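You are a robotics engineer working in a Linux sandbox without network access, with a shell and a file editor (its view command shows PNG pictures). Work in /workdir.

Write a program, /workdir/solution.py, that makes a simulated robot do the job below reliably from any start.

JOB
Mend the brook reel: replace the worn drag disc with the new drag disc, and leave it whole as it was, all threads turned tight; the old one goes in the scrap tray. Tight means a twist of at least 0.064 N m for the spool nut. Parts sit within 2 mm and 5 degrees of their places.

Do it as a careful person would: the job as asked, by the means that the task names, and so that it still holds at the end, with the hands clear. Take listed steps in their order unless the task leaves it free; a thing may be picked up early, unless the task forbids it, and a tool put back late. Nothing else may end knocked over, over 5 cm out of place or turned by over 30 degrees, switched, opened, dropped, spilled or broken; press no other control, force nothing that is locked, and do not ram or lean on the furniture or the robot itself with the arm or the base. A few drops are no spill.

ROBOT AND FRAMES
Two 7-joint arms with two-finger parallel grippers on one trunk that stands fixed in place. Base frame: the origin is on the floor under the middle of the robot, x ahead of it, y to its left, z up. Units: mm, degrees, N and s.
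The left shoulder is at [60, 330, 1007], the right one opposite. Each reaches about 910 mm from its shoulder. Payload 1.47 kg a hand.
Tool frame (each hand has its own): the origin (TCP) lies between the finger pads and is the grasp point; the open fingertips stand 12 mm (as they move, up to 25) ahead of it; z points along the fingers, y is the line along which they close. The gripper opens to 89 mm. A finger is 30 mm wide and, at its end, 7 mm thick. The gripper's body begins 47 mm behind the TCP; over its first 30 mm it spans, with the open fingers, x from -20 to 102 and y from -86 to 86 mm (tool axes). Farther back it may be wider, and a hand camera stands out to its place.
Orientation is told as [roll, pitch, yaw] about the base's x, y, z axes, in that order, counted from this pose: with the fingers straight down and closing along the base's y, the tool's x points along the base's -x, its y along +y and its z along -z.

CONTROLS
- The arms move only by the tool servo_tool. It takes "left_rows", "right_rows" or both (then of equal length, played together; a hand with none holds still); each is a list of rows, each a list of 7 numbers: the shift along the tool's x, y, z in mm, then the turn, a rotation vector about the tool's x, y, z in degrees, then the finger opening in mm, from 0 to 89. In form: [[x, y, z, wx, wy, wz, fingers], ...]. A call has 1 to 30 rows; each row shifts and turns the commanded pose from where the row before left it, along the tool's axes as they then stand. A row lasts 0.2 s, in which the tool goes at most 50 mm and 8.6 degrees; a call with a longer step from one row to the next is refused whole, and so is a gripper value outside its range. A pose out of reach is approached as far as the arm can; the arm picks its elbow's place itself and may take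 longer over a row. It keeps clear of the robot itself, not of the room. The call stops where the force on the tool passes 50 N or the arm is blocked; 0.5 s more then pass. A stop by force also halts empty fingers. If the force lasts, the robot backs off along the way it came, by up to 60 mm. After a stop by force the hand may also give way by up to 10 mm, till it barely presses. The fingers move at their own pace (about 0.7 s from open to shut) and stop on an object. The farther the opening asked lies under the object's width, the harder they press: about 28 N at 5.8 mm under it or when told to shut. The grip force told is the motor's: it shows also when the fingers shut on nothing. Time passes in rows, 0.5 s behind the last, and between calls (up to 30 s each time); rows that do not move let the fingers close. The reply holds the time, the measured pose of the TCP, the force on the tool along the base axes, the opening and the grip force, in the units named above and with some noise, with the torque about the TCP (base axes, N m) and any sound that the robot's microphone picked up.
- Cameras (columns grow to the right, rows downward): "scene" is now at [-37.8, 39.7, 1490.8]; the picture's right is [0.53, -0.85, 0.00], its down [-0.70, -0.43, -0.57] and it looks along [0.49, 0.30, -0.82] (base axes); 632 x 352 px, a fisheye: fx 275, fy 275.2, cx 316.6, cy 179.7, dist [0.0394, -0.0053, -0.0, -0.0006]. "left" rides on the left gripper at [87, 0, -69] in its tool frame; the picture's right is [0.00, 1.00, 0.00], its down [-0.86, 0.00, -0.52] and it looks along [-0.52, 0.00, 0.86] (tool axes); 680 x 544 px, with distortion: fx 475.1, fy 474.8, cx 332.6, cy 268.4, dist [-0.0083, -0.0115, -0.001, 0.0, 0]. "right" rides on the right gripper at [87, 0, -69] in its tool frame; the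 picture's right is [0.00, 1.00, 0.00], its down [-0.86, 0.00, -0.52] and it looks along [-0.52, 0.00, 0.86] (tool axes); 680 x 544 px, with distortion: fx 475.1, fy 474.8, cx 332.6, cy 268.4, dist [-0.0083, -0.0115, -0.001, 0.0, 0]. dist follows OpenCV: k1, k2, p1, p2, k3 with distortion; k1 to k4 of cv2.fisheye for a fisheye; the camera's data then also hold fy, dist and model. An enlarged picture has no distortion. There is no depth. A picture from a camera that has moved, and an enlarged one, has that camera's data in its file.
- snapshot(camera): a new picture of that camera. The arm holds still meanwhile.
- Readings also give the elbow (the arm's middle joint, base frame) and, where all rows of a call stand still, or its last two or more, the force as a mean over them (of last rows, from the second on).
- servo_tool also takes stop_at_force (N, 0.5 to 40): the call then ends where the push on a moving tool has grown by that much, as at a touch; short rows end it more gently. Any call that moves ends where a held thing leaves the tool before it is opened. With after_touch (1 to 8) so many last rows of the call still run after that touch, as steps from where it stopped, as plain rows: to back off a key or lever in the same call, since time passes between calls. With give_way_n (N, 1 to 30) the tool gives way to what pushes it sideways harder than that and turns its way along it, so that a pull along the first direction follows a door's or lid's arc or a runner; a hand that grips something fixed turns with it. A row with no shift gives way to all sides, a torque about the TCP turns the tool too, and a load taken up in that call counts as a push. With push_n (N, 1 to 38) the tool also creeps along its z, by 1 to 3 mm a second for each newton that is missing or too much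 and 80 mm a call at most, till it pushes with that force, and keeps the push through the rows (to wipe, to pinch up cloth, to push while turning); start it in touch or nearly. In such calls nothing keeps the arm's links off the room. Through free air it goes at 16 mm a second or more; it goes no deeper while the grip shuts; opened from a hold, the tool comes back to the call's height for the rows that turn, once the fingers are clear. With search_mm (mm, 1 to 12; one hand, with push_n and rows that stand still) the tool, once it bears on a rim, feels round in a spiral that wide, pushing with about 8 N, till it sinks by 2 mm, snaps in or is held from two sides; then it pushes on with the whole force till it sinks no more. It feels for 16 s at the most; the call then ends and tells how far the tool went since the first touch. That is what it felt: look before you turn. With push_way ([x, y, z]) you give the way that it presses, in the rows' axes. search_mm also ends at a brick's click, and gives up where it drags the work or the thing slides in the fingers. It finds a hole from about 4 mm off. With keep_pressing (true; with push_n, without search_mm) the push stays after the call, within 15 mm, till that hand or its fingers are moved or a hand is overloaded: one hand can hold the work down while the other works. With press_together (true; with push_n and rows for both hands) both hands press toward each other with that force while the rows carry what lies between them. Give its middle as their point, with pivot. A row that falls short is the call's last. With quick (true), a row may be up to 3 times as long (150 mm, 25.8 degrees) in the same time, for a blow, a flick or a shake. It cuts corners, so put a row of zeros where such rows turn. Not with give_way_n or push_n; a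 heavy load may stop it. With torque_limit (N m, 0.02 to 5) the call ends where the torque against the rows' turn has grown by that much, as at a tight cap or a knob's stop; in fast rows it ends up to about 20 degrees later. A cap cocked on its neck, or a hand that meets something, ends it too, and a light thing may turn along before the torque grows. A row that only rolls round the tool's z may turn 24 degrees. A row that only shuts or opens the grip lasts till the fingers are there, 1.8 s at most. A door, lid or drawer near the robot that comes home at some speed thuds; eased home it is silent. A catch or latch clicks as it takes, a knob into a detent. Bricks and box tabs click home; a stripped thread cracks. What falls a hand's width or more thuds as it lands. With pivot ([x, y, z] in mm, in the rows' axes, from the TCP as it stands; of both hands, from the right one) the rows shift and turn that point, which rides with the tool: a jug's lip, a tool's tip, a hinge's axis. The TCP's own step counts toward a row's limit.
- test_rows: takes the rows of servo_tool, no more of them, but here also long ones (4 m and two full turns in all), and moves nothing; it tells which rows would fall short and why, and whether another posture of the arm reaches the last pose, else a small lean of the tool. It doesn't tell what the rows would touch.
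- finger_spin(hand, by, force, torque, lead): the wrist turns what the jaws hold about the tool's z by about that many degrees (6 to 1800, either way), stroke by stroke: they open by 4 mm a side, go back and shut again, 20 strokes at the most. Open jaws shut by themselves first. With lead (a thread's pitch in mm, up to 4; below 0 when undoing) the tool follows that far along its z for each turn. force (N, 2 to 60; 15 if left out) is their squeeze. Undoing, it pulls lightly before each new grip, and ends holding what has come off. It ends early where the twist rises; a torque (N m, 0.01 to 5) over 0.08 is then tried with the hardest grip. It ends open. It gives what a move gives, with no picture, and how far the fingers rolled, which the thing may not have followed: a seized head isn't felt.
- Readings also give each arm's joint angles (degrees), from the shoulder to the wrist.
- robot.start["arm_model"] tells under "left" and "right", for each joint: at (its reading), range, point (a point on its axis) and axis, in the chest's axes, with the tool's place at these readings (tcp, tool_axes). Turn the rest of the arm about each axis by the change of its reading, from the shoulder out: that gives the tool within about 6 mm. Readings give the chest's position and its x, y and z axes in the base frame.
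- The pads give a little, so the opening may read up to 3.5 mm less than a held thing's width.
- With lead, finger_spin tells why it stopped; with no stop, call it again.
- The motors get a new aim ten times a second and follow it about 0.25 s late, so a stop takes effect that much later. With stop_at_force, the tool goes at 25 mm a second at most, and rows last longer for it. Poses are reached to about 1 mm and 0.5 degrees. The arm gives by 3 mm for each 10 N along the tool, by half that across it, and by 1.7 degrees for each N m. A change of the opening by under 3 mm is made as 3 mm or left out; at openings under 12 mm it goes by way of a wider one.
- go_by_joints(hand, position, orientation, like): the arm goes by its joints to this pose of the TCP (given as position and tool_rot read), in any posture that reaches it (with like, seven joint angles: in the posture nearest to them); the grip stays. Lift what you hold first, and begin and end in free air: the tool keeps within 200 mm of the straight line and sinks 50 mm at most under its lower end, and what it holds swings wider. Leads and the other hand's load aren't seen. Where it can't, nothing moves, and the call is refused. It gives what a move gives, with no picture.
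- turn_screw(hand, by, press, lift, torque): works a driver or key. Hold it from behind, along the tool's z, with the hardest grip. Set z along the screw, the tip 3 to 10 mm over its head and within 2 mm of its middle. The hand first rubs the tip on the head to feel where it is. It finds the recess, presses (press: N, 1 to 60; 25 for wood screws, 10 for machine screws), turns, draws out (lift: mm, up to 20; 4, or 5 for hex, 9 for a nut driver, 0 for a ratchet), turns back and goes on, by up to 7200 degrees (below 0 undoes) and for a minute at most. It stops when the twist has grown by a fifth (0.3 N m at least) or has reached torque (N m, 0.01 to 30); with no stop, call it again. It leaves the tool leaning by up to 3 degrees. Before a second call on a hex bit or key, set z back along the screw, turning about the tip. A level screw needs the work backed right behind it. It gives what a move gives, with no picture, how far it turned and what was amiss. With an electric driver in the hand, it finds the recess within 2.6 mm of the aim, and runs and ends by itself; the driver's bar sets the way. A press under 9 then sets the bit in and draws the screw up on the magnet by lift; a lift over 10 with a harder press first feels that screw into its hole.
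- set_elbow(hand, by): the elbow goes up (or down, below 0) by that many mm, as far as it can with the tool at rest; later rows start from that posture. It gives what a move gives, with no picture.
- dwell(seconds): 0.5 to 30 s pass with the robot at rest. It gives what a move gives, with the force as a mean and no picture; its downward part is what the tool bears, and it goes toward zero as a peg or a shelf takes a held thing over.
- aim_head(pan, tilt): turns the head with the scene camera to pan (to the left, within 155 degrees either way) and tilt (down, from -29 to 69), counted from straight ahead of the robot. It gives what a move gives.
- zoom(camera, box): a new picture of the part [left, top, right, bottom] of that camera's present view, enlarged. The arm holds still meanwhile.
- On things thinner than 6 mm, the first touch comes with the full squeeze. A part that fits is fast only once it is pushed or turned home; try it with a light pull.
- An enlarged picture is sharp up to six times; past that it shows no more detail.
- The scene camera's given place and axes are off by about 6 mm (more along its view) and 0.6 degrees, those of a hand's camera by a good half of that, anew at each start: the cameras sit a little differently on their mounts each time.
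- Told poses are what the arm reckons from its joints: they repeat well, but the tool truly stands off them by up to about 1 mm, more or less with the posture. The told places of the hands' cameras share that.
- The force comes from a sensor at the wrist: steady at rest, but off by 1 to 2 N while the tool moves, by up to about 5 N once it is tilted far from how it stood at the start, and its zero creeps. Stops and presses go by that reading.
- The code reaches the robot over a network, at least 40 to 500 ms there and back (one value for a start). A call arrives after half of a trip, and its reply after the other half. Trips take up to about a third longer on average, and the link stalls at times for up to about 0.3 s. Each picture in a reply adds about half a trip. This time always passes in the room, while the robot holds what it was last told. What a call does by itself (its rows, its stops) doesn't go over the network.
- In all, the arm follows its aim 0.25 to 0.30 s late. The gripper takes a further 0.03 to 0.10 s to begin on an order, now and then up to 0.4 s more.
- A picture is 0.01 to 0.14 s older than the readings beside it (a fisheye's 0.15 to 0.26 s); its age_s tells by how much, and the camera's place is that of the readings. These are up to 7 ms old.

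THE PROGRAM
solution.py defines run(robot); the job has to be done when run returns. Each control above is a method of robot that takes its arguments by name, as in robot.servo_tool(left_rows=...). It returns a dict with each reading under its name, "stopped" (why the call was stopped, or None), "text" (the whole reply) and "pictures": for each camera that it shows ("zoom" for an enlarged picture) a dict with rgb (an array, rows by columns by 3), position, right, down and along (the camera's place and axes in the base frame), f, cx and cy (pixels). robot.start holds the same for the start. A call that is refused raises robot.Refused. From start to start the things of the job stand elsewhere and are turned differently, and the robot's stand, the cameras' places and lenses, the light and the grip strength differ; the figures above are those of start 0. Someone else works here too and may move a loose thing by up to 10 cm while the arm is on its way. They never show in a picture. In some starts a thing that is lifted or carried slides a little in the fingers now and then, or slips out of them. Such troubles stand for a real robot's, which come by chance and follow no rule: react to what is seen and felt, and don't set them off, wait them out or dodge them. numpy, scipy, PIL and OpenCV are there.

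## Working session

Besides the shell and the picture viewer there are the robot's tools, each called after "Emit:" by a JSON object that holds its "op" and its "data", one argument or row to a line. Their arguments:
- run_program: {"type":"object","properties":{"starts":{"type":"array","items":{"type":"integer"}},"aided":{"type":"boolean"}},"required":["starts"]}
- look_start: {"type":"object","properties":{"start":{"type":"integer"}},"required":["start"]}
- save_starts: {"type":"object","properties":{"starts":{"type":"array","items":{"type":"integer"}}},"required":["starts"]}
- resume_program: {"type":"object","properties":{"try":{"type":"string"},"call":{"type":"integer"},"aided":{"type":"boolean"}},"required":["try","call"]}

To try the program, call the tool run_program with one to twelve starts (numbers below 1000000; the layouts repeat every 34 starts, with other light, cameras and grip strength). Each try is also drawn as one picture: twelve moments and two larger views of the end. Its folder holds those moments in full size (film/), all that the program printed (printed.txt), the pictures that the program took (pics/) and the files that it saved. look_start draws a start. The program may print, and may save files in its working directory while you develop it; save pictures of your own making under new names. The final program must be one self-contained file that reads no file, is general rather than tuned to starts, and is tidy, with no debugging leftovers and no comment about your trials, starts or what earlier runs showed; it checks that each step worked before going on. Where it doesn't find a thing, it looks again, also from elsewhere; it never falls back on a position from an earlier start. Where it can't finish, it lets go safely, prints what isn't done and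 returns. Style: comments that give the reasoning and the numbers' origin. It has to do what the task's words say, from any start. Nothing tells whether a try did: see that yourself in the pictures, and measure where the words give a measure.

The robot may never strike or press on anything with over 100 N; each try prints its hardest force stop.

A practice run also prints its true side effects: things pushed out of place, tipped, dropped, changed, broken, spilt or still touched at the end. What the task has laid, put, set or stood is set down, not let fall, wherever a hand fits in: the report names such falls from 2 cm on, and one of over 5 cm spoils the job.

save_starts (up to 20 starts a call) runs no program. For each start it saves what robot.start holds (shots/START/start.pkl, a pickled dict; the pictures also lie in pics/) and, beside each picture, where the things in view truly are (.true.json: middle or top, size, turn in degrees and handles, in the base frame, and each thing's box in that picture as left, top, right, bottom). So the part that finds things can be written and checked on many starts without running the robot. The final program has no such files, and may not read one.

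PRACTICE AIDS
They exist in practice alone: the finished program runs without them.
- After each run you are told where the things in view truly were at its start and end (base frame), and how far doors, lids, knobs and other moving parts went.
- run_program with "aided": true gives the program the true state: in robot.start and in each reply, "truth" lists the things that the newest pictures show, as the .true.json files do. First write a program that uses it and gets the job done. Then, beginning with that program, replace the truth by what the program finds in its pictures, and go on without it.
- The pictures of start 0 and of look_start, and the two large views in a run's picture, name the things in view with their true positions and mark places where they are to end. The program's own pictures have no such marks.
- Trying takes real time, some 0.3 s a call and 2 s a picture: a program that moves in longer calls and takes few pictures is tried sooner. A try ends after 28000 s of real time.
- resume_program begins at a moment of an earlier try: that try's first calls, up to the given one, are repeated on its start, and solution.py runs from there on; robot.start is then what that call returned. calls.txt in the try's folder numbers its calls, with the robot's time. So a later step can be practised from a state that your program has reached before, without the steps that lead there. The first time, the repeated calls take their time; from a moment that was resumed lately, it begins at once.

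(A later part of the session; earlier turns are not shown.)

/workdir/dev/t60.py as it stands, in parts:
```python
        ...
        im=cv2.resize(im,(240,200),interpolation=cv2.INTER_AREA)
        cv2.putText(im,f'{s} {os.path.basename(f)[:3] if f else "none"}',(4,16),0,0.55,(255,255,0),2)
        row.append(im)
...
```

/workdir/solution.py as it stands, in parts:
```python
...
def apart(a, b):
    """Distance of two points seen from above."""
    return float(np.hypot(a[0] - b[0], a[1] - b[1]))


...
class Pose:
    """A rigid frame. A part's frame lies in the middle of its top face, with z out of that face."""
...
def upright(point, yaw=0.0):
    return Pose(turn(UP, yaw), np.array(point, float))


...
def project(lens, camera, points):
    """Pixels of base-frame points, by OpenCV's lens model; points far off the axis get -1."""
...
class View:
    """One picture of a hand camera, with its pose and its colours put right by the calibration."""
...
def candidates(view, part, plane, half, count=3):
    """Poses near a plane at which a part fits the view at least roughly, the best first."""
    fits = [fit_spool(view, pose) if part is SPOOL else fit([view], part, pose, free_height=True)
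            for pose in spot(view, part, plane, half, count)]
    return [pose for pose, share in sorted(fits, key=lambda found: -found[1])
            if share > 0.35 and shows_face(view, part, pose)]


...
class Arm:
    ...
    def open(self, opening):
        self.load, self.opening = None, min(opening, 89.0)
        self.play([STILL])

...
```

View /workdir/dev/m62.png

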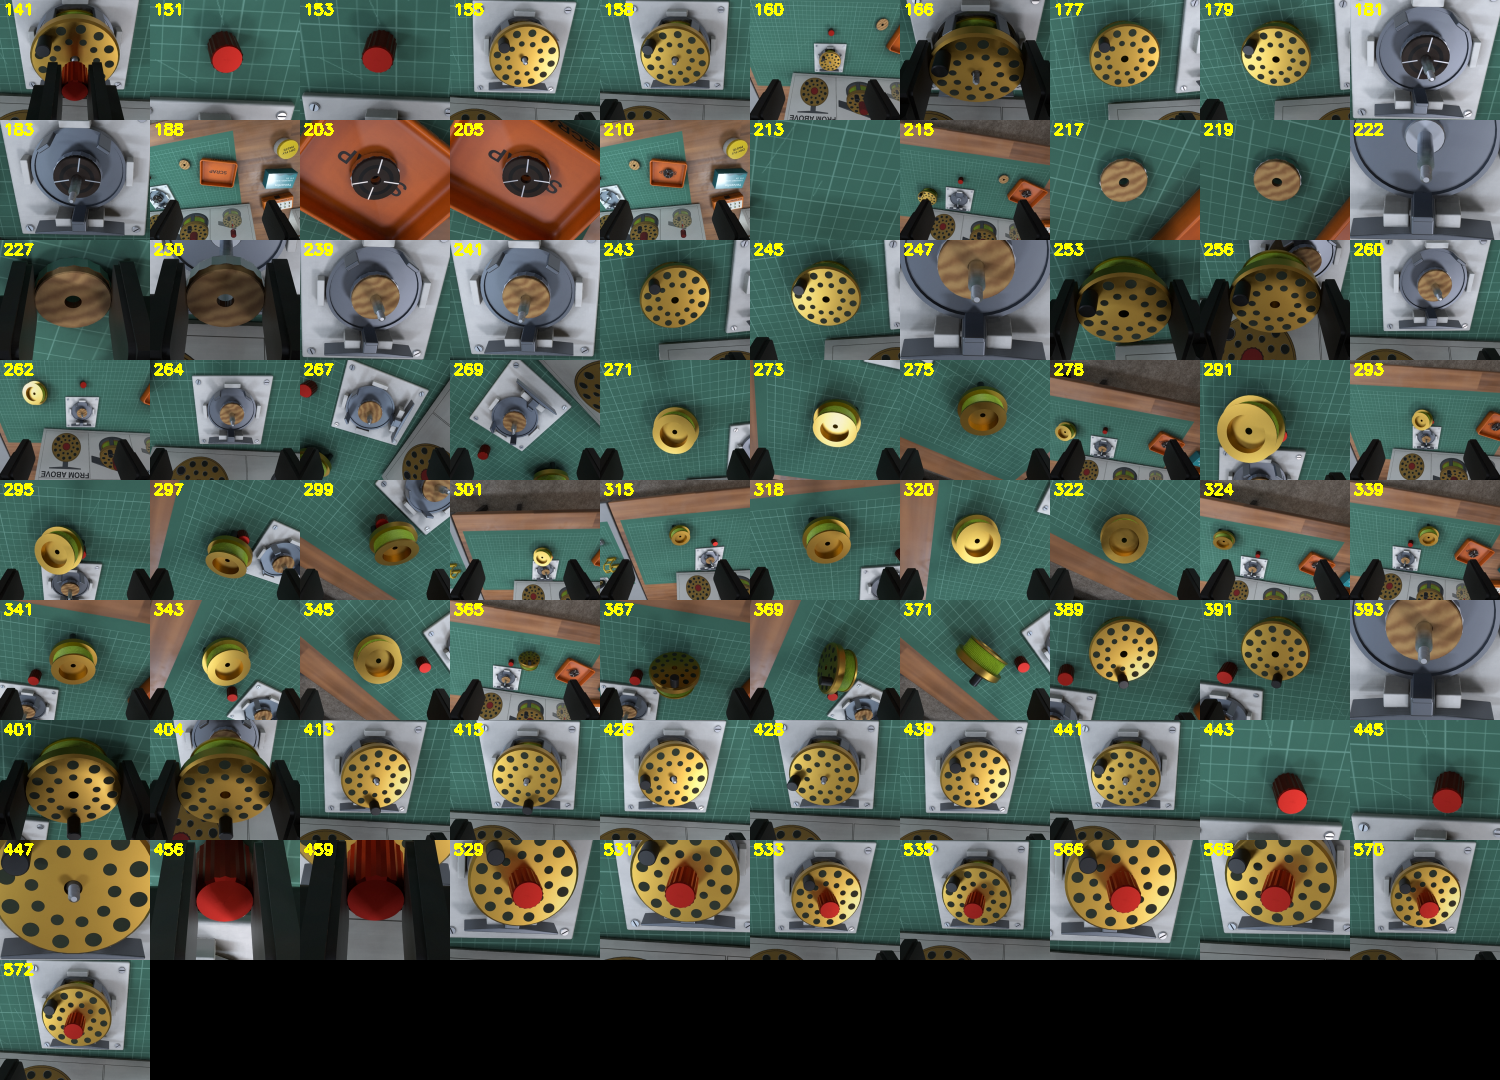

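View /workdir/dev/m63.png

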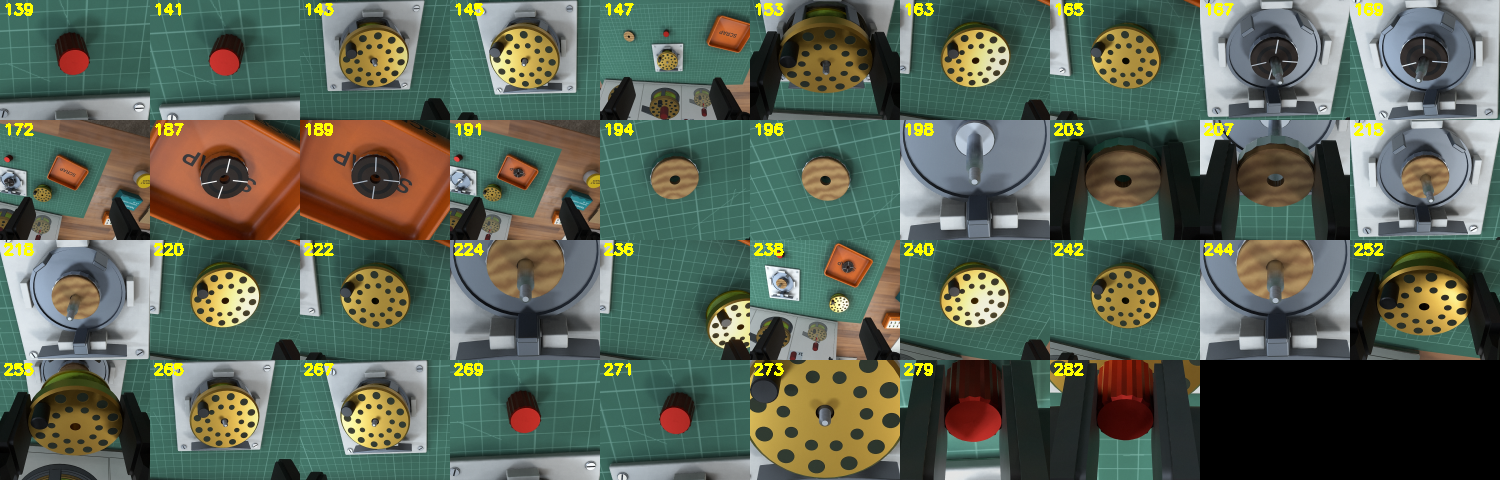

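Emit:
{"op": "run_program", "data": {
  "starts": [173,174,175,176,177,178,179,180,181,182,183]
}}

```text
start 173: the program ran to its end; ended at 533 s after 331 calls; force stops 0; side effects: none; picture: runs/032_start173/film.png
truly, at the start (base frame, mm): new drag disc middle [555.0, -106.0, 734.0], turned 72.0 degrees; reel spool middle [710.0, -55.0, 759.0], turned -130.0 degrees; spool nut middle [710.0, -55.0, 775.0], turned -90.0 degrees; scrap tray top [694.0, 175.0, 734.0], turned -89.0 degrees; exhaust header middle [616.0, -405.0, 745.0], turned -80.0 degrees; roll cage middle [700.0, -390.0, 753.0], turned -85.0 degrees; reel frame middle [716.0, -55.0, 754.0], turned -90.0 degrees; parachute pack middle [795.0, -390.0, 739.0], turned -75.0 degrees; wind deflector middle [615.0, -484.0, 739.0], turned -104.0 degrees; racing seat middle [700.0, -475.0, 747.0], turned -100.0 degrees; thin wheel middle [795.0, -477.0, 751.0], turned -90.0 degrees; paste tub middle [610.0, 340.0, 746.0], turned -78.0 degrees; small wing middle [608.0, -570.0, 738.0], turned -95.0 degrees; scrap tray middle [694.0, 175.0, 741.0], turned -89.0 degrees; fuel tank middle [700.0, -560.0, 737.0], turned -82.0 degrees; brook reel leaflet middle [917.0, -22.0, 863.0], turned -82.0 degrees
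truly, at the end (base frame, mm): reel spool middle [710.0, -55.0, 759.0], turned -132.0 degrees; spool nut middle [710.0, -55.0, 775.0], turned 84.0 degrees; worn drag disc middle [696.0, 174.0, 738.0], turned -65.0 degrees; scrap tray top [694.0, 175.0, 734.0], turned -89.0 degrees; paste tub middle [610.0, 340.0, 746.0], turned -78.0 degrees; exhaust header middle [616.0, -405.0, 745.0], turned -80.0 degrees; wind deflector middle [615.0, -484.0, 739.0], turned -104.0 degrees; leader packet middle [700.0, 334.0, 744.0], turned -98.0 degrees; roll cage middle [700.0, -390.0, 753.0], turned -85.0 degrees; brown carton back bottom flap middle [604.0, 540.0, 741.0], turned to 0.0 degrees (shut 90.0, open 0.0); racing seat middle [700.0, -475.0, 747.0], turned -100.0 degrees; scrap tray middle [694.0, 175.0, 741.0], turned -89.0 degrees; small wing middle [608.0, -570.0, 738.0], turned -95.0 degrees; brown carton back wall middle [685.0, 540.0, 741.0], turned to 178.0 degrees (shut 90.0, open 0.0); fuel tank middle [700.0, -560.0, 737.0], turned -82.0 degrees; nymph case middle [800.0, 338.0, 743.0], turned -84.0 degrees
truly, parts that move: brown carton right bottom flap turns from 90 (shut) to 0 (open) degrees: -0 at the start, -0 to -0 on the way, -0 at the end; brown carton back bottom flap turns from 90 (shut) to 0 (open) degrees: 0 at the start, 0 to 0 on the way, 0 at the end; brown carton right wall turns from 90 (shut) to 0 (open) degrees: 2 at the start, 2 to 2 on the way, 2 at the end; brown carton back wall turns from 90 (shut) to 0 (open) degrees: 178 at the start, 178 to 178 on the way, 178 at the end; brown carton right top flap turns from 90 (shut) to 0 (open) degrees: -0 at the start, -0 to -0 on the way, -0 at the end; brown carton back top flap turns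 from 90 (shut) to 0 (open) degrees: 0 at the start, 0 to 0 on the way, 0 at the end
The reel is mended.

start 174: the program ran to its end; ended at 676 s after 352 calls; force stops 0; side effects: none; picture: runs/032_start174/film.png
truly, at the start (base frame, mm): new drag disc middle [701.0, -160.0, 734.0], turned -3.0 degrees; reel spool middle [710.0, 95.0, 759.0], turned -130.0 degrees; spool nut middle [710.0, 95.0, 775.0], turned -90.0 degrees; scrap tray top [618.0, 296.0, 734.0], turned -59.0 degrees; exhaust header middle [616.0, -255.0, 745.0], turned -80.0 degrees; scrap tray middle [618.0, 296.0, 741.0], turned -59.0 degrees; roll cage middle [700.0, -240.0, 753.0], turned -85.0 degrees; wind deflector middle [615.0, -334.0, 739.0], turned -104.0 degrees
truly, at the end (base frame, mm): reel spool middle [711.0, 95.0, 759.0], turned -131.0 degrees; spool nut middle [711.0, 95.0, 775.0], turned 171.0 degrees; worn drag disc middle [622.0, 296.0, 738.0], turned -79.0 degrees; scrap tray top [618.0, 296.0, 734.0], turned -59.0 degrees; wind deflector middle [615.0, -334.0, 739.0], turned -104.0 degrees; scrap tray middle [618.0, 296.0, 741.0], turned -59.0 degrees; exhaust header middle [616.0, -255.0, 745.0], turned -80.0 degrees; small wing middle [608.0, -420.0, 738.0], turned -95.0 degrees; paste tub middle [610.0, 490.0, 746.0], turned -78.0 degrees; racing seat middle [700.0, -325.0, 747.0], turned -100.0 degrees; roll cage middle [700.0, -240.0, 753.0], turned -85.0 degrees; fuel tank middle [700.0, -410.0, 737.0], turned -82.0 degrees; leader packet middle [700.0, 484.0, 744.0], turned -98.0 degrees; thin wheel middle [795.0, -327.0, 751.0], turned -90.0 degrees; thin wheel middle [795.0, -399.0, 751.0], turned -90.0 degrees; parachute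 pack middle [795.0, -240.0, 739.0], turned -75.0 degrees
truly, parts that move: brown carton right bottom flap turns from 90 (shut) to 0 (open) degrees: -0 at the start, -0 to -0 on the way, -0 at the end; brown carton right wall turns from 90 (shut) to 0 (open) degrees: 2 at the start, 2 to 2 on the way, 2 at the end
The reel is mended.

start 175: the program ran to its end; ended at 518 s after 320 calls; force stops 0; side effects: none; picture: runs/032_start175/film.png
truly, at the start (base frame, mm): new drag disc middle [710.0, -101.0, 734.0], turned 159.0 degrees; reel spool middle [710.0, 45.0, 759.0], turned -130.0 degrees; spool nut middle [710.0, 45.0, 775.0], turned -90.0 degrees; scrap tray top [623.0, 172.0, 734.0], turned -66.0 degrees; exhaust header middle [616.0, -305.0, 745.0], turned -80.0 degrees; scrap tray middle [623.0, 172.0, 741.0], turned -66.0 degrees; wind deflector middle [615.0, -384.0, 739.0], turned -104.0 degrees; roll cage middle [700.0, -290.0, 753.0], turned -85.0 degrees; paste tub middle [610.0, 440.0, 746.0], turned -78.0 degrees
truly, at the end (base frame, mm): new drag disc middle [709.0, 45.0, 746.0], turned -176.0 degrees; reel spool middle [709.0, 45.0, 759.0], turned -129.0 degrees; spool nut middle [709.0, 45.0, 775.0], turned -170.0 degrees; worn drag disc middle [625.0, 171.0, 738.0], turned -92.0 degrees; scrap tray top [623.0, 172.0, 734.0], turned -66.0 degrees; exhaust header middle [616.0, -305.0, 745.0], turned -80.0 degrees; wind deflector middle [615.0, -384.0, 739.0], turned -104.0 degrees; paste tub middle [610.0, 440.0, 746.0], turned -78.0 degrees; small wing middle [608.0, -470.0, 738.0], turned -95.0 degrees; scrap tray middle [623.0, 172.0, 741.0], turned -66.0 degrees; roll cage middle [700.0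, -290.0, 753.0], turned -85.0 degrees; racing seat middle [700.0, -375.0, 747.0], turned -100.0 degrees; leader packet middle [700.0, 434.0, 744.0], turned -98.0 degrees; fuel tank middle [700.0, -460.0, 737.0], turned -82.0 degrees; thin wheel middle [795.0, -377.0, 751.0], turned -90.0 degrees; parachute pack middle [795.0, -290.0, 739.0], turned -75.0 degrees
truly, parts that move: brown carton right bottom flap turns from 90 (shut) to 0 (open) degrees: -0 at the start, -0 to -0 on the way, -0 at the end; brown carton back bottom flap turns from 90 (shut) to 0 (open) degrees: 0 at the start, 0 to 0 on the way, 0 at the end; brown carton right wall turns from 90 (shut) to 0 (open) degrees: 2 at the start, 2 to 2 on the way, 2 at the end; brown carton back top flap turns from 90 (shut) to 0 (open) degrees: 0 at the start, 0 to 0 on the way, 0 at the end
The reel is mended.

start 176: the program ran to its end; ended at 531 s after 324 calls; force stops 0; side effects: none; picture: runs/032_start176/film.png
truly, at the start (base frame, mm): new drag disc middle [608.0, -102.0, 734.0], turned 81.0 degrees; reel spool middle [710.0, 95.0, 759.0], turned -130.0 degrees; spool nut middle [710.0, 95.0, 775.0], turned -90.0 degrees; scrap tray top [623.0, 294.0, 734.0], turned -121.0 degrees; scrap tray middle [623.0, 294.0, 741.0], turned -121.0 degrees; exhaust header middle [616.0, -255.0, 745.0], turned -80.0 degrees
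truly, at the end (base frame, mm): reel spool middle [710.0, 95.0, 759.0], turned -129.0 degrees; spool nut middle [710.0, 95.0, 775.0], turned 169.0 degrees; worn drag disc middle [627.0, 295.0, 738.0], turned -78.0 degrees; scrap tray top [623.0, 294.0, 734.0], turned -121.0 degrees; wind deflector middle [615.0, -334.0, 739.0], turned -104.0 degrees; exhaust header middle [616.0, -255.0, 745.0], turned -80.0 degrees; scrap tray middle [623.0, 294.0, 741.0], turned -121.0 degrees; small wing middle [608.0, -420.0, 738.0], turned -95.0 degrees; paste tub middle [610.0, 490.0, 746.0], turned -78.0 degrees; racing seat middle [700.0, -325.0, 747.0], turned -100.0 degrees; roll cage middle [700.0, -240.0, 753.0], turned -85.0 degrees; fuel tank middle [700.0, -410.0, 737.0], turned -82.0 degrees; leader packet middle [700.0, 484.0, 744.0], turned -98.0 degrees; thin wheel middle [795.0, -327.0, 751.0], turned -90.0 degrees; thin wheel middle [795.0, -399.0, 751.0], turned -90.0 degrees; reel frame middle [717.0, 95.0, 754.0], turned -91.0 degrees
truly, parts that move: brown carton back bottom flap turns from 90 (shut) to 0 (open) degrees: 0 at the start, 0 to 0 on the way, 0 at the end; brown carton right wall turns from 90 (shut) to 0 (open) degrees: 2 at the start, 2 to 2 on the way, 2 at the end; brown carton right bottom flap turns from 90 (shut) to 0 (open) degrees: -0 at the start, -0 to -0 on the way, -0 at the end; brown carton back wall turns from 90 (shut) to 0 (open) degrees: 178 at the start, 178 to 178 on the way, 178 at the end; brown carton right top flap turns from 90 (shut) to 0 (open) degrees: -0 at the start, -0 to -0 on the way, -0 at the end
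The reel is mended.

start 177: the program ran to its end; ended at 543 s after 345 calls; force stops 0; side effects: none; picture: runs/032_start177/film.png
truly, at the start (base frame, mm): new drag disc middle [680.0, 34.0, 734.0], turned 48.0 degrees; reel spool middle [710.0, -55.0, 759.0], turned -130.0 degrees; spool nut middle [710.0, -55.0, 775.0], turned -90.0 degrees; scrap tray top [589.0, 69.0, 734.0], turned -70.0 degrees; exhaust header middle [616.0, -405.0, 745.0], turned -80.0 degrees; roll cage middle [700.0, -390.0, 753.0], turned -85.0 degrees; paste tub middle [610.0, 340.0, 746.0], turned -78.0 degrees; wind deflector middle [615.0, -484.0, 739.0], turned -104.0 degrees; racing seat middle [700.0, -475.0, 747.0], turned -100.0 degrees; scrap tray middle [589.0, 69.0, 741.0], turned -70.0 degrees; parachute pack middle [795.0, -390.0, 739.0], turned -75.0 degrees; leader packet middle [700.0, 334.0, 744.0], turned -98.0 degrees; reel frame middle [716.0, -55.0, 754.0], turned -90.0 degrees; thin wheel middle [795.0, -477.0, 751.0], turned -90.0 degrees; small wing middle [608.0, -570.0, 738.0], turned -95.0 degrees; fuel tank middle [700.0, -560.0, 737.0], turned -82.0 degrees
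truly, at the end (base frame, mm): new drag disc middle [710.0, -54.0, 746.0], turned 28.0 degrees; reel spool middle [711.0, -54.0, 759.0], turned -128.0 degrees; spool nut middle [711.0, -55.0, 775.0], turned 77.0 degrees; worn drag disc middle [590.0, 71.0, 738.0], turned -69.0 degrees; scrap tray top [590.0, 69.0, 734.0], turned -70.0 degrees; paste tub middle [610.0, 340.0, 746.0], turned -78.0 degrees; exhaust header middle [616.0, -405.0, 745.0], turned -80.0 degrees; wind deflector middle [615.0, -484.0, 739.0], turned -104.0 degrees; leader packet middle [700.0, 334.0, 744.0], turned -98.0 degrees; roll cage middle [700.0, -390.0, 753.0], turned -85.0 degrees; brown carton back bottom flap middle [604.0, 540.0, 741.0], turned to 0.0 degrees (shut 90.0, open 0.0); racing seat middle [700.0, -475.0, 747.0], turned -100.0 degrees; small wing middle [608.0, -570.0, 738.0], turned -95.0 degrees; scrap tray middle [590.0, 69.0, 741.0], turned -70.0 degrees; brown carton back wall middle [685.0, 540.0, 741.0], turned to 178.0 degrees (shut 90.0, open 0.0); fuel tank middle [700.0, -560.0, 737.0], turned -82.0 degrees
truly, parts that move: brown carton right bottom flap turns from 90 (shut) to 0 (open) degrees: -0 at the start, -0 to -0 on the way, -0 at the end; brown carton back bottom flap turns from 90 (shut) to 0 (open) degrees: 0 at the start, 0 to 0 on the way, 0 at the end; brown carton right wall turns from 90 (shut) to 0 (open) degrees: 2 at the start, 2 to 2 on the way, 2 at the end; brown carton back wall turns from 90 (shut) to 0 (open) degrees: 178 at the start, 178 to 178 on the way, 178 at the end
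The reel is mended.

start 178: the program ran to its end; ended at 674 s after 338 calls; force stops 0; side effects: none; picture: runs/032_start178/film.png
truly, at the start (base frame, mm): new drag disc middle [724.0, 105.0, 734.0], turned -178.0 degrees; reel spool middle [710.0, -55.0, 759.0], turned -130.0 degrees; spool nut middle [710.0, -55.0, 775.0], turned -90.0 degrees; scrap tray top [589.0, 103.0, 734.0], turned -79.0 degrees; scrap tray middle [589.0, 103.0, 741.0], turned -79.0 degrees; paste tub middle [610.0, 340.0, 746.0], turned -78.0 degrees; reel frame middle [716.0, -55.0, 754.0], turned -90.0 degrees; exhaust header middle [616.0, -405.0, 745.0], turned -80.0 degrees; leader packet middle [700.0, 334.0, 744.0], turned -98.0 degrees
truly, at the end (base frame, mm): new drag disc middle [709.0, -54.0, 746.0], turned 153.0 degrees; reel spool middle [710.0, -54.0, 759.0], turned -128.0 degrees; spool nut middle [710.0, -55.0, 775.0], turned 84.0 degrees; worn drag disc middle [591.0, 104.0, 738.0], turned -65.0 degrees; scrap tray top [589.0, 103.0, 734.0], turned -79.0 degrees; paste tub middle [610.0, 340.0, 746.0], turned -78.0 degrees; exhaust header middle [616.0, -405.0, 745.0], turned -80.0 degrees; wind deflector middle [615.0, -484.0, 739.0], turned -104.0 degrees; leader packet middle [700.0, 334.0, 744.0], turned -98.0 degrees; roll cage middle [700.0, -390.0, 753.0], turned -85.0 degrees; brown carton back bottom flap middle [604.0, 540.0, 741.0], turned to 0.0 degrees (shut 90.0, open 0.0); scrap tray middle [589.0, 103.0, 741.0], turned -79.0 degrees; racing seat middle [700.0, -475.0, 747.0], turned -100.0 degrees; small wing middle [608.0, -570.0, 738.0], turned -95.0 degrees; brown carton back wall middle [685.0, 540.0, 741.0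], turned to 178.0 degrees (shut 90.0, open 0.0); fuel tank middle [700.0, -560.0, 737.0], turned -82.0 degrees
truly, parts that move: brown carton right bottom flap turns from 90 (shut) to 0 (open) degrees: -0 at the start, -0 to -0 on the way, -0 at the end; brown carton back bottom flap turns from 90 (shut) to 0 (open) degrees: 0 at the start, 0 to 0 on the way, 0 at the end; brown carton right wall turns from 90 (shut) to 0 (open) degrees: 2 at the start, 2 to 2 on the way, 2 at the end; brown carton back wall turns from 90 (shut) to 0 (open) degrees: 178 at the start, 178 to 178 on the way, 178 at the end; brown carton right top flap turns from 90 (shut) to 0 (open) degrees: -0 at the start, -0 to -0 on the way, -0 at the end; brown carton back top flap turns from 90 (shut) to 0 (open) degrees: 0 at the start, 0 to 0 on the way, 0 at the end
The reel is mended.

start 179: the program ran to its end; ended at 513 s after 327 calls; force stops 0; side effects: none; picture: runs/032_start179/film.png
truly, at the start (base frame, mm): new drag disc middle [598.0, -115.0, 734.0], turned -79.0 degrees; reel spool middle [710.0, 45.0, 759.0], turned -130.0 degrees; spool nut middle [710.0, 45.0, 775.0], turned -90.0 degrees; scrap tray top [611.0, 190.0, 734.0], turned -124.0 degrees; exhaust header middle [616.0, -305.0, 745.0], turned -80.0 degrees; paste tub middle [610.0, 440.0, 746.0], turned -78.0 degrees; scrap tray middle [611.0, 190.0, 741.0], turned -124.0 degrees; roll cage middle [700.0, -290.0, 753.0], turned -85.0 degrees; leader packet middle [700.0, 434.0, 744.0], turned -98.0 degrees; wind deflector middle [615.0, -384.0, 739.0], turned -104.0 degrees; racing seat middle [700.0, -375.0, 747.0], turned -100.0 degrees; small wing middle [608.0, -470.0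, 738.0], turned -95.0 degrees; nymph case middle [800.0, 438.0, 743.0], turned -84.0 degrees; parachute pack middle [795.0, -290.0, 739.0], turned -75.0 degrees; reel frame middle [716.0, 45.0, 754.0], turned -90.0 degrees; brown carton right bottom flap middle [608.0, 610.0, 734.0], turned to -0.0 degrees (shut 90.0, open 0.0)
truly, at the end (base frame, mm): reel spool middle [710.0, 45.0, 759.0], turned -128.0 degrees; spool nut middle [710.0, 45.0, 775.0], turned 171.0 degrees; worn drag disc middle [613.0, 192.0, 738.0], turned -90.0 degrees; scrap tray top [611.0, 190.0, 734.0], turned -124.0 degrees; exhaust header middle [616.0, -305.0, 745.0], turned -80.0 degrees; wind deflector middle [615.0, -384.0, 739.0], turned -104.0 degrees; paste tub middle [610.0, 440.0, 746.0], turned -78.0 degrees; small wing middle [608.0, -470.0, 738.0], turned -95.0 degrees; scrap tray middle [611.0, 190.0, 741.0], turned -124.0 degrees; roll cage middle [700.0, -290.0, 753.0], turned -85.0 degrees; racing seat middle [700.0, -375.0, 747.0], turned -100.0 degrees; leader packet middle [700.0, 434.0, 744.0], turned -98.0 degrees; fuel tank middle [700.0, -460.0, 737.0], turned -82.0 degrees; thin wheel middle [795.0, -377.0, 751.0], turned -90.0 degrees; parachute pack middle [795.0, -290.0, 739.0], turned -75.0 degrees; brown carton back bottom flap middle [604.0, 640.0, 741.0], turned to 0.0 degrees (shut 90.0, open 0.0)
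truly, parts that move: brown carton right bottom flap turns from 90 (shut) to 0 (open) degrees: -0 at the start, -0 to -0 on the way, -0 at the end; brown carton back bottom flap turns from 90 (shut) to 0 (open) degrees: 0 at the start, 0 to 0 on the way, 0 at the end
Trying again: the new drag disc is not in the fingers.
The reel is mended.

start 180: the program ran to its end; ended at 515 s after 307 calls; force stops 0; side effects: none; picture: runs/032_start180/film.png
truly, at the start (base frame, mm): new drag disc middle [627.0, 170.0, 734.0], turned -175.0 degrees; reel spool middle [710.0, 45.0, 759.0], turned -130.0 degrees; spool nut middle [710.0, 45.0, 775.0], turned -90.0 degrees; scrap tray top [662.0, -88.0, 734.0], turned -176.0 degrees; paste tub middle [610.0, 440.0, 746.0], turned -78.0 degrees; scrap tray middle [662.0, -88.0, 741.0], turned -176.0 degrees; exhaust header middle [616.0, -305.0, 745.0], turned -80.0 degrees; leader packet middle [700.0, 434.0, 744.0], turned -98.0 degrees; roll cage middle [700.0, -290.0, 753.0], turned -85.0 degrees; reel frame middle [716.0, 45.0, 754.0], turned -90.0 degrees; wind deflector middle [615.0, -384.0, 739.0], turned -104.0 degrees; racing seat middle [700.0, -375.0, 747.0], turned -100.0 degrees
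truly, at the end (base frame, mm): new drag disc middle [710.0, 46.0, 746.0], turned -173.0 degrees; reel spool middle [710.0, 46.0, 759.0], turned -129.0 degrees; spool nut middle [710.0, 46.0, 775.0], turned 177.0 degrees; worn drag disc middle [664.0, -86.0, 738.0], turned -107.0 degrees; scrap tray top [662.0, -88.0, 734.0], turned -176.0 degrees; exhaust header middle [616.0, -305.0, 745.0], turned -80.0 degrees; wind deflector middle [615.0, -384.0, 739.0], turned -104.0 degrees; paste tub middle [610.0, 440.0, 746.0], turned -78.0 degrees; small wing middle [608.0, -470.0, 738.0], turned -95.0 degrees; roll cage middle [700.0, -290.0, 753.0], turned -85.0 degrees; racing seat middle [700.0, -375.0, 747.0], turned -100.0 degrees; leader packet middle [700.0, 434.0, 744.0], turned -98.0 degrees; fuel tank middle [700.0, -460.0, 737.0], turned -82.0 degrees; scrap tray middle [662.0, -88.0, 741.0], turned -176.0 degrees; thin wheel middle [795.0, -377.0, 751.0], turned -90.0 degrees; parachute pack middle [795.0, -290.0, 739.0], turned -75.0 degrees
truly, parts that move: brown carton right bottom flap turns from 90 (shut) to 0 (open) degrees: -0 at the start, -0 to -0 on the way, -0 at the end; brown carton back bottom flap turns from 90 (shut) to 0 (open) degrees: 0 at the start, 0 to 0 on the way, 0 at the end; brown carton right wall turns from 90 (shut) to 0 (open) degrees: 2 at the start, 2 to 2 on the way, 2 at the end
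The reel is mended.

start 181: the program ran to its end; ended at 562 s after 311 calls; force stops 0; side effects: none; picture: runs/032_start181/film.png
truly, at the start (base frame, mm): new drag disc middle [599.0, -163.0, 734.0], turned -135.0 degrees; reel spool middle [710.0, -55.0, 759.0], turned -130.0 degrees; spool nut middle [710.0, -55.0, 775.0], turned -90.0 degrees; scrap tray top [626.0, 146.0, 734.0], turned -112.0 degrees; scrap tray middle [626.0, 146.0, 741.0], turned -112.0 degrees; paste tub middle [610.0, 340.0, 746.0], turned -78.0 degrees; exhaust header middle [616.0, -405.0, 745.0], turned -80.0 degrees; leader packet middle [700.0, 334.0, 744.0], turned -98.0 degrees; wind deflector middle [615.0, -484.0, 739.0], turned -104.0 degrees; roll cage middle [700.0, -390.0, 753.0], turned -85.0 degrees
truly, at the end (base frame, mm): reel spool middle [710.0, -55.0, 759.0], turned -133.0 degrees; spool nut middle [710.0, -55.0, 775.0], turned 77.0 degrees; worn drag disc middle [629.0, 147.0, 738.0], turned -63.0 degrees; scrap tray top [626.0, 146.0, 734.0], turned -112.0 degrees; paste tub middle [610.0, 340.0, 746.0], turned -78.0 degrees; exhaust header middle [616.0, -405.0, 745.0], turned -80.0 degrees; wind deflector middle [615.0, -484.0, 739.0], turned -104.0 degrees; leader packet middle [700.0, 334.0, 744.0], turned -98.0 degrees; roll cage middle [700.0, -390.0, 753.0], turned -85.0 degrees; scrap tray middle [626.0, 146.0, 741.0], turned -112.0 degrees; brown carton back bottom flap middle [604.0, 540.0, 741.0], turned to 0.0 degrees (shut 90.0, open 0.0); racing seat middle [700.0, -475.0, 747.0], turned -100.0 degrees; small wing middle [608.0, -570.0, 738.0], turned -95.0 degrees; brown carton back wall middle [685.0,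 540.0, 741.0], turned to 178.0 degrees (shut 90.0, open 0.0); fuel tank middle [700.0, -560.0, 737.0], turned -82.0 degrees; nymph case middle [800.0, 338.0, 743.0], turned -84.0 degrees
truly, parts that move: brown carton right bottom flap turns from 90 (shut) to 0 (open) degrees: -0 at the start, -0 to -0 on the way, -0 at the end; brown carton back bottom flap turns from 90 (shut) to 0 (open) degrees: 0 at the start, 0 to 0 on the way, 0 at the end; brown carton right wall turns from 90 (shut) to 0 (open) degrees: 2 at the start, 2 to 2 on the way, 2 at the end; brown carton back wall turns from 90 (shut) to 0 (open) degrees: 178 at the start, 178 to 178 on the way, 178 at the end; brown carton back top flap turns from 90 (shut) to 0 (open) degrees: 0 at the start, 0 to 0 on the way, 0 at the end
The reel is mended.

start 182: the program ran to its end; ended at 487 s after 322 calls; force stops 0; side effects: none; picture: runs/032_start182/film.png
truly, at the start (base frame, mm): new drag disc middle [743.0, -44.0, 734.0], turned -157.0 degrees; reel spool middle [710.0, 95.0, 759.0], turned -130.0 degrees; spool nut middle [710.0, 95.0, 775.0], turned -90.0 degrees; scrap tray top [662.0, 316.0, 734.0], turned -68.0 degrees; exhaust header middle [616.0, -255.0, 745.0], turned -80.0 degrees; wind deflector middle [615.0, -334.0, 739.0], turned -104.0 degrees; roll cage middle [700.0, -240.0, 753.0], turned -85.0 degrees; racing seat middle [700.0, -325.0, 747.0], turned -100.0 degrees; small wing middle [608.0, -420.0, 738.0], turned -95.0 degrees
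truly, at the end (base frame, mm): reel spool middle [709.0, 95.0, 759.0], turned -131.0 degrees; spool nut middle [710.0, 95.0, 775.0], turned -179.0 degrees; worn drag disc middle [664.0, 317.0, 738.0], turned -74.0 degrees; scrap tray top [663.0, 316.0, 734.0], turned -68.0 degrees; wind deflector middle [615.0, -334.0, 739.0], turned -104.0 degrees; exhaust header middle [616.0, -255.0, 745.0], turned -80.0 degrees; small wing middle [608.0, -420.0, 738.0], turned -95.0 degrees; scrap tray middle [663.0, 316.0, 741.0], turned -68.0 degrees; paste tub middle [610.0, 490.0, 746.0], turned -78.0 degrees; racing seat middle [700.0, -325.0, 747.0], turned -100.0 degrees; roll cage middle [700.0, -240.0, 753.0], turned -85.0 degrees; fuel tank middle [700.0, -410.0, 737.0], turned -82.0 degrees; leader packet middle [700.0, 484.0, 744.0], turned -98.0 degrees; thin wheel middle [795.0, -327.0, 751.0], turned -90.0 degrees; thin wheel middle [795.0, -399.0, 751.0], turned -90.0 degrees; parachute pack middle [795.0, -240.0, 739.0], turned -75.0 degrees
truly, parts that move: brown carton right bottom flap turns from 90 (shut) to 0 (open) degrees: -0 at the start, -0 to -0 on the way, -0 at the end; brown carton back bottom flap turns from 90 (shut) to 0 (open) degrees: 0 at the start, 0 to 0 on the way, 0 at the end; brown carton right wall turns from 90 (shut) to 0 (open) degrees: 2 at the start, 2 to 2 on the way, 2 at the end; brown carton right top flap turns from 90 (shut) to 0 (open) degrees: -0 at the start, -0 to -0 on the way, -0 at the end
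The reel is mended.

start 183: the program ran to its end; ended at 524 s after 305 calls; force stops 0; side effects: none; picture: runs/032_start183/film.png
truly, at the start (base frame, mm): new drag disc middle [739.0, 272.0, 734.0], turned 21.0 degrees; reel spool middle [710.0, 95.0, 759.0], turned -130.0 degrees; spool nut middle [710.0, 95.0, 775.0], turned -90.0 degrees; scrap tray top [603.0, 260.0, 734.0], turned -115.0 degrees; scrap tray middle [603.0, 260.0, 741.0], turned -115.0 degrees; paste tub middle [610.0, 490.0, 746.0], turned -78.0 degrees; leader packet middle [700.0, 484.0, 744.0], turned -98.0 degrees; exhaust header middle [616.0, -255.0, 745.0], turned -80.0 degrees; reel frame middle [716.0, 95.0, 754.0], turned -90.0 degrees; roll cage middle [700.0, -240.0, 753.0], turned -85.0 degrees; wind deflector middle [615.0, -334.0, 739.0], turned -104.0 degrees; nymph case middle [800.0, 488.0, 743.0], turned -84.0 degrees; brown carton right bottom flap middle [608.0, 660.0, 734.0], turned to -0.0 degrees (shut 90.0, open 0.0); brown carton back bottom flap middle [604.0, 690.0, 741.0], turned to 0.0 degrees (shut 90.0, open 0.0)
truly, at the end (base frame, mm): new drag disc middle [710.0, 95.0, 746.0], turned 13.0 degrees; reel spool middle [710.0, 95.0, 759.0], turned -129.0 degrees; spool nut middle [711.0, 95.0, 775.0], turned -179.0 degrees; worn drag disc middle [605.0, 261.0, 738.0], turned -82.0 degrees; scrap tray top [603.0, 260.0, 734.0], turned -115.0 degrees; wind deflector middle [615.0, -334.0, 739.0], turned -104.0 degrees; scrap tray middle [603.0, 260.0, 741.0], turned -115.0 degrees; exhaust header middle [616.0, -255.0, 745.0], turned -80.0 degrees; small wing middle [608.0, -420.0, 738.0], turned -95.0 degrees; paste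 tub middle [610.0, 490.0, 746.0], turned -78.0 degrees; racing seat middle [700.0, -325.0, 747.0], turned -100.0 degrees; roll cage middle [700.0, -240.0, 753.0], turned -85.0 degrees; fuel tank middle [700.0, -410.0, 737.0], turned -82.0 degrees; leader packet middle [700.0, 484.0, 744.0], turned -98.0 degrees; thin wheel middle [795.0, -327.0, 751.0], turned -90.0 degrees; thin wheel middle [795.0, -399.0, 751.0], turned -90.0 degrees
truly, parts that move: brown carton right bottom flap turns from 90 (shut) to 0 (open) degrees: -0 at the start, -0 to -0 on the way, -0 at the end; brown carton back bottom flap turns from 90 (shut) to 0 (open) degrees: 0 at the start, 0 to 0 on the way, 0 at the end; brown carton back top flap turns from 90 (shut) to 0 (open) degrees: 0 at the start, 0 to 0 on the way, 0 at the end; brown carton back wall turns from 90 (shut) to 0 (open) degrees: 178 at the start, 178 to 178 on the way, 178 at the end; brown carton right top flap turns from 90 (shut) to 0 (open) degrees: -0 at the start, -0 to -0 on the way, -0 at the end
The reel is mended.
```

```bash
cd /workdir && cat > dev/t63.py <<'E'
import sys, glob, json, os
import numpy as np, cv2
from PIL import Image
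sys.path.insert(0,'/workdir')
import solution as S
Y=dict(zip(range(162,184),[145,145,-55,45,-55,45,95,-155,-55,45,45,-55,95,45,95,-55,-55,45,45,-55,95,95]))
def load(f):
    d=json.load(open(f)); d['rgb']=np.array(Image.open(f[:-5]+'.png').convert('RGB')); return d
tiles=[]
for s,y in Y.items():
    fs=sorted(glob.glob(f'runs/03[12]_start{s}/pics/*_zoom.json'))
    best=None
    for f in fs[::-1]:
        v=S.View(load(f),S.Pose(np.eye(3),np.zeros(3)))
        p=S.upright((710,y,750.))
        px=S.project(v.picture,v.camera,p.t)
        h,w=v.rgb.shape[:2]
        if not(0<px[0]<w and 0<px[1]<h): continue
        c=S.candidates(v,S.NEW,p,8,1)
        if c and S.apart(c[0].t,p.t)<8 and abs(c[0].t[2]-750)<9: best=f; break
    row=[]
    for f in (best,fs[-1]):
        im=np.array(Image.open(f[:-5]+'.png').convert('RGB')) if f else np.zeros((200,200,3),np.uint8)
        im=cv2.resize(im,(180,150),interpolation=cv2.INTER_AREA)
        cv2.putText(im,f'{s} {os.path.basename(f)[:3] if f else "none"}',(4,16),0,0.5,(255,255,0),2)
        row.append(im)
    tiles.append(np.hstack(row))
tiles+=[np.zeros_like(tiles[0])]*2
Image.fromarray(np.vstack([np.hstack(tiles[i:i+4]) for i in range(0,24,4)])).save('dev/m64.png')
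E
python3 dev/t63.py; md5sum solution.py runs/030_start150/solution.py runs/032_start183/solution.py; grep -c "Trying again" runs/03[012]_*/printed.txt | grep -v ":0"; grep -h "Trying again" runs/03[012]_*/printed.txt | sort | uniq -c
```

```text
07a63728b00649a78b3acdba628c2e8c  solution.py
07a63728b00649a78b3acdba628c2e8c  runs/030_start150/solution.py
07a63728b00649a78b3acdba628c2e8c  runs/032_start183/solution.py
runs/030_start152/printed.txt:2
runs/030_start155/printed.txt:1
runs/031_start163/printed.txt:1
runs/031_start168/printed.txt:1
runs/031_start169/printed.txt:2
runs/031_start171/printed.txt:1
runs/032_start179/printed.txt:1
      1 Trying again: the fingers met something over the spool.
      4 Trying again: the new drag disc is not in the fingers.
      3 Trying again: the spool is not in the fingers.
      1 Trying again: the spool nut is not in the fingers.
```

View /workdir/dev/m64.png

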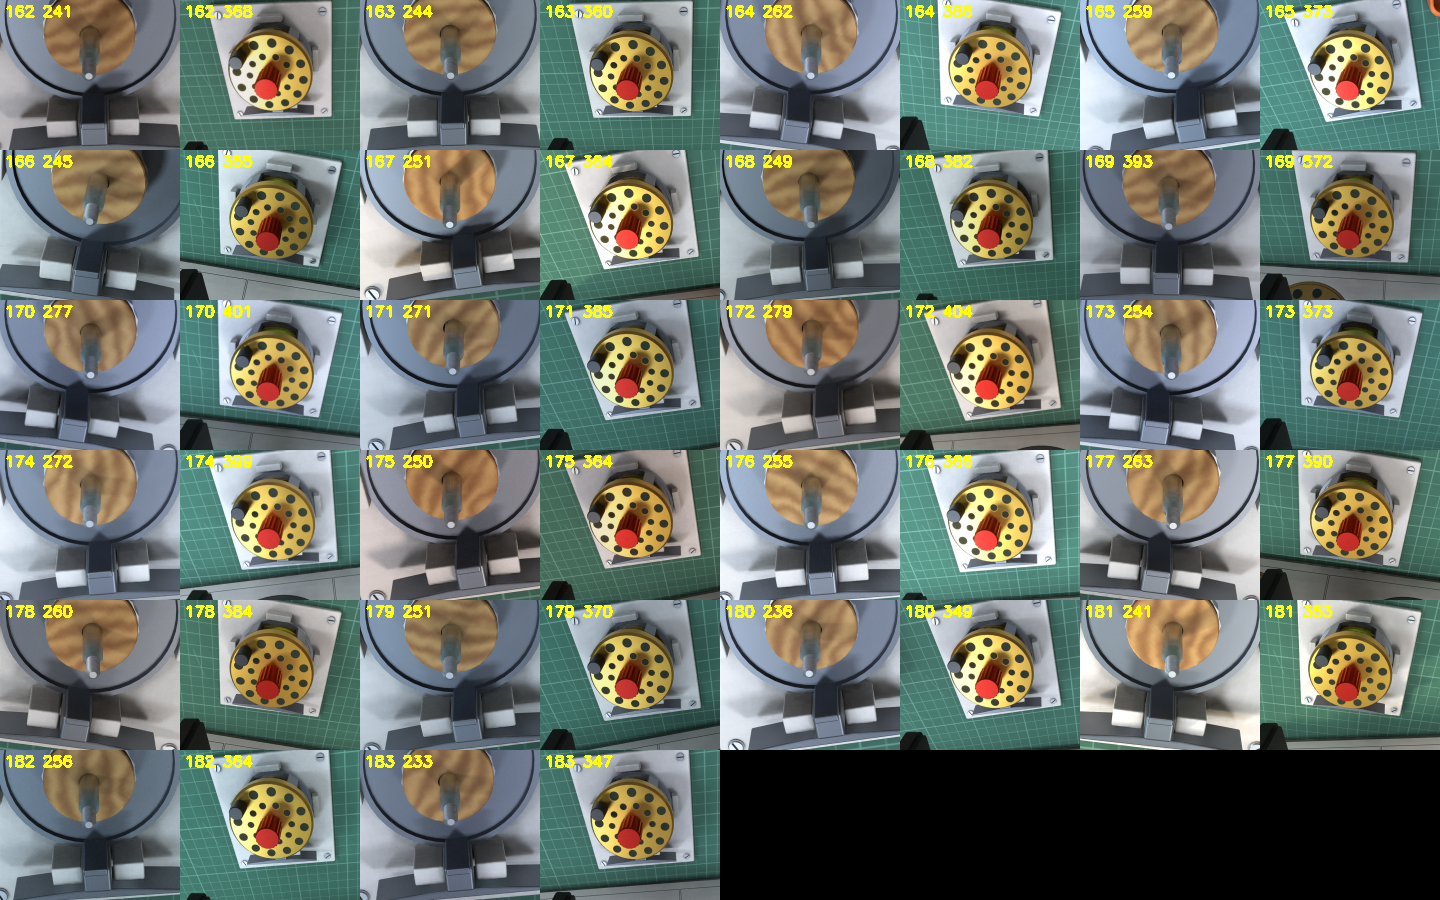

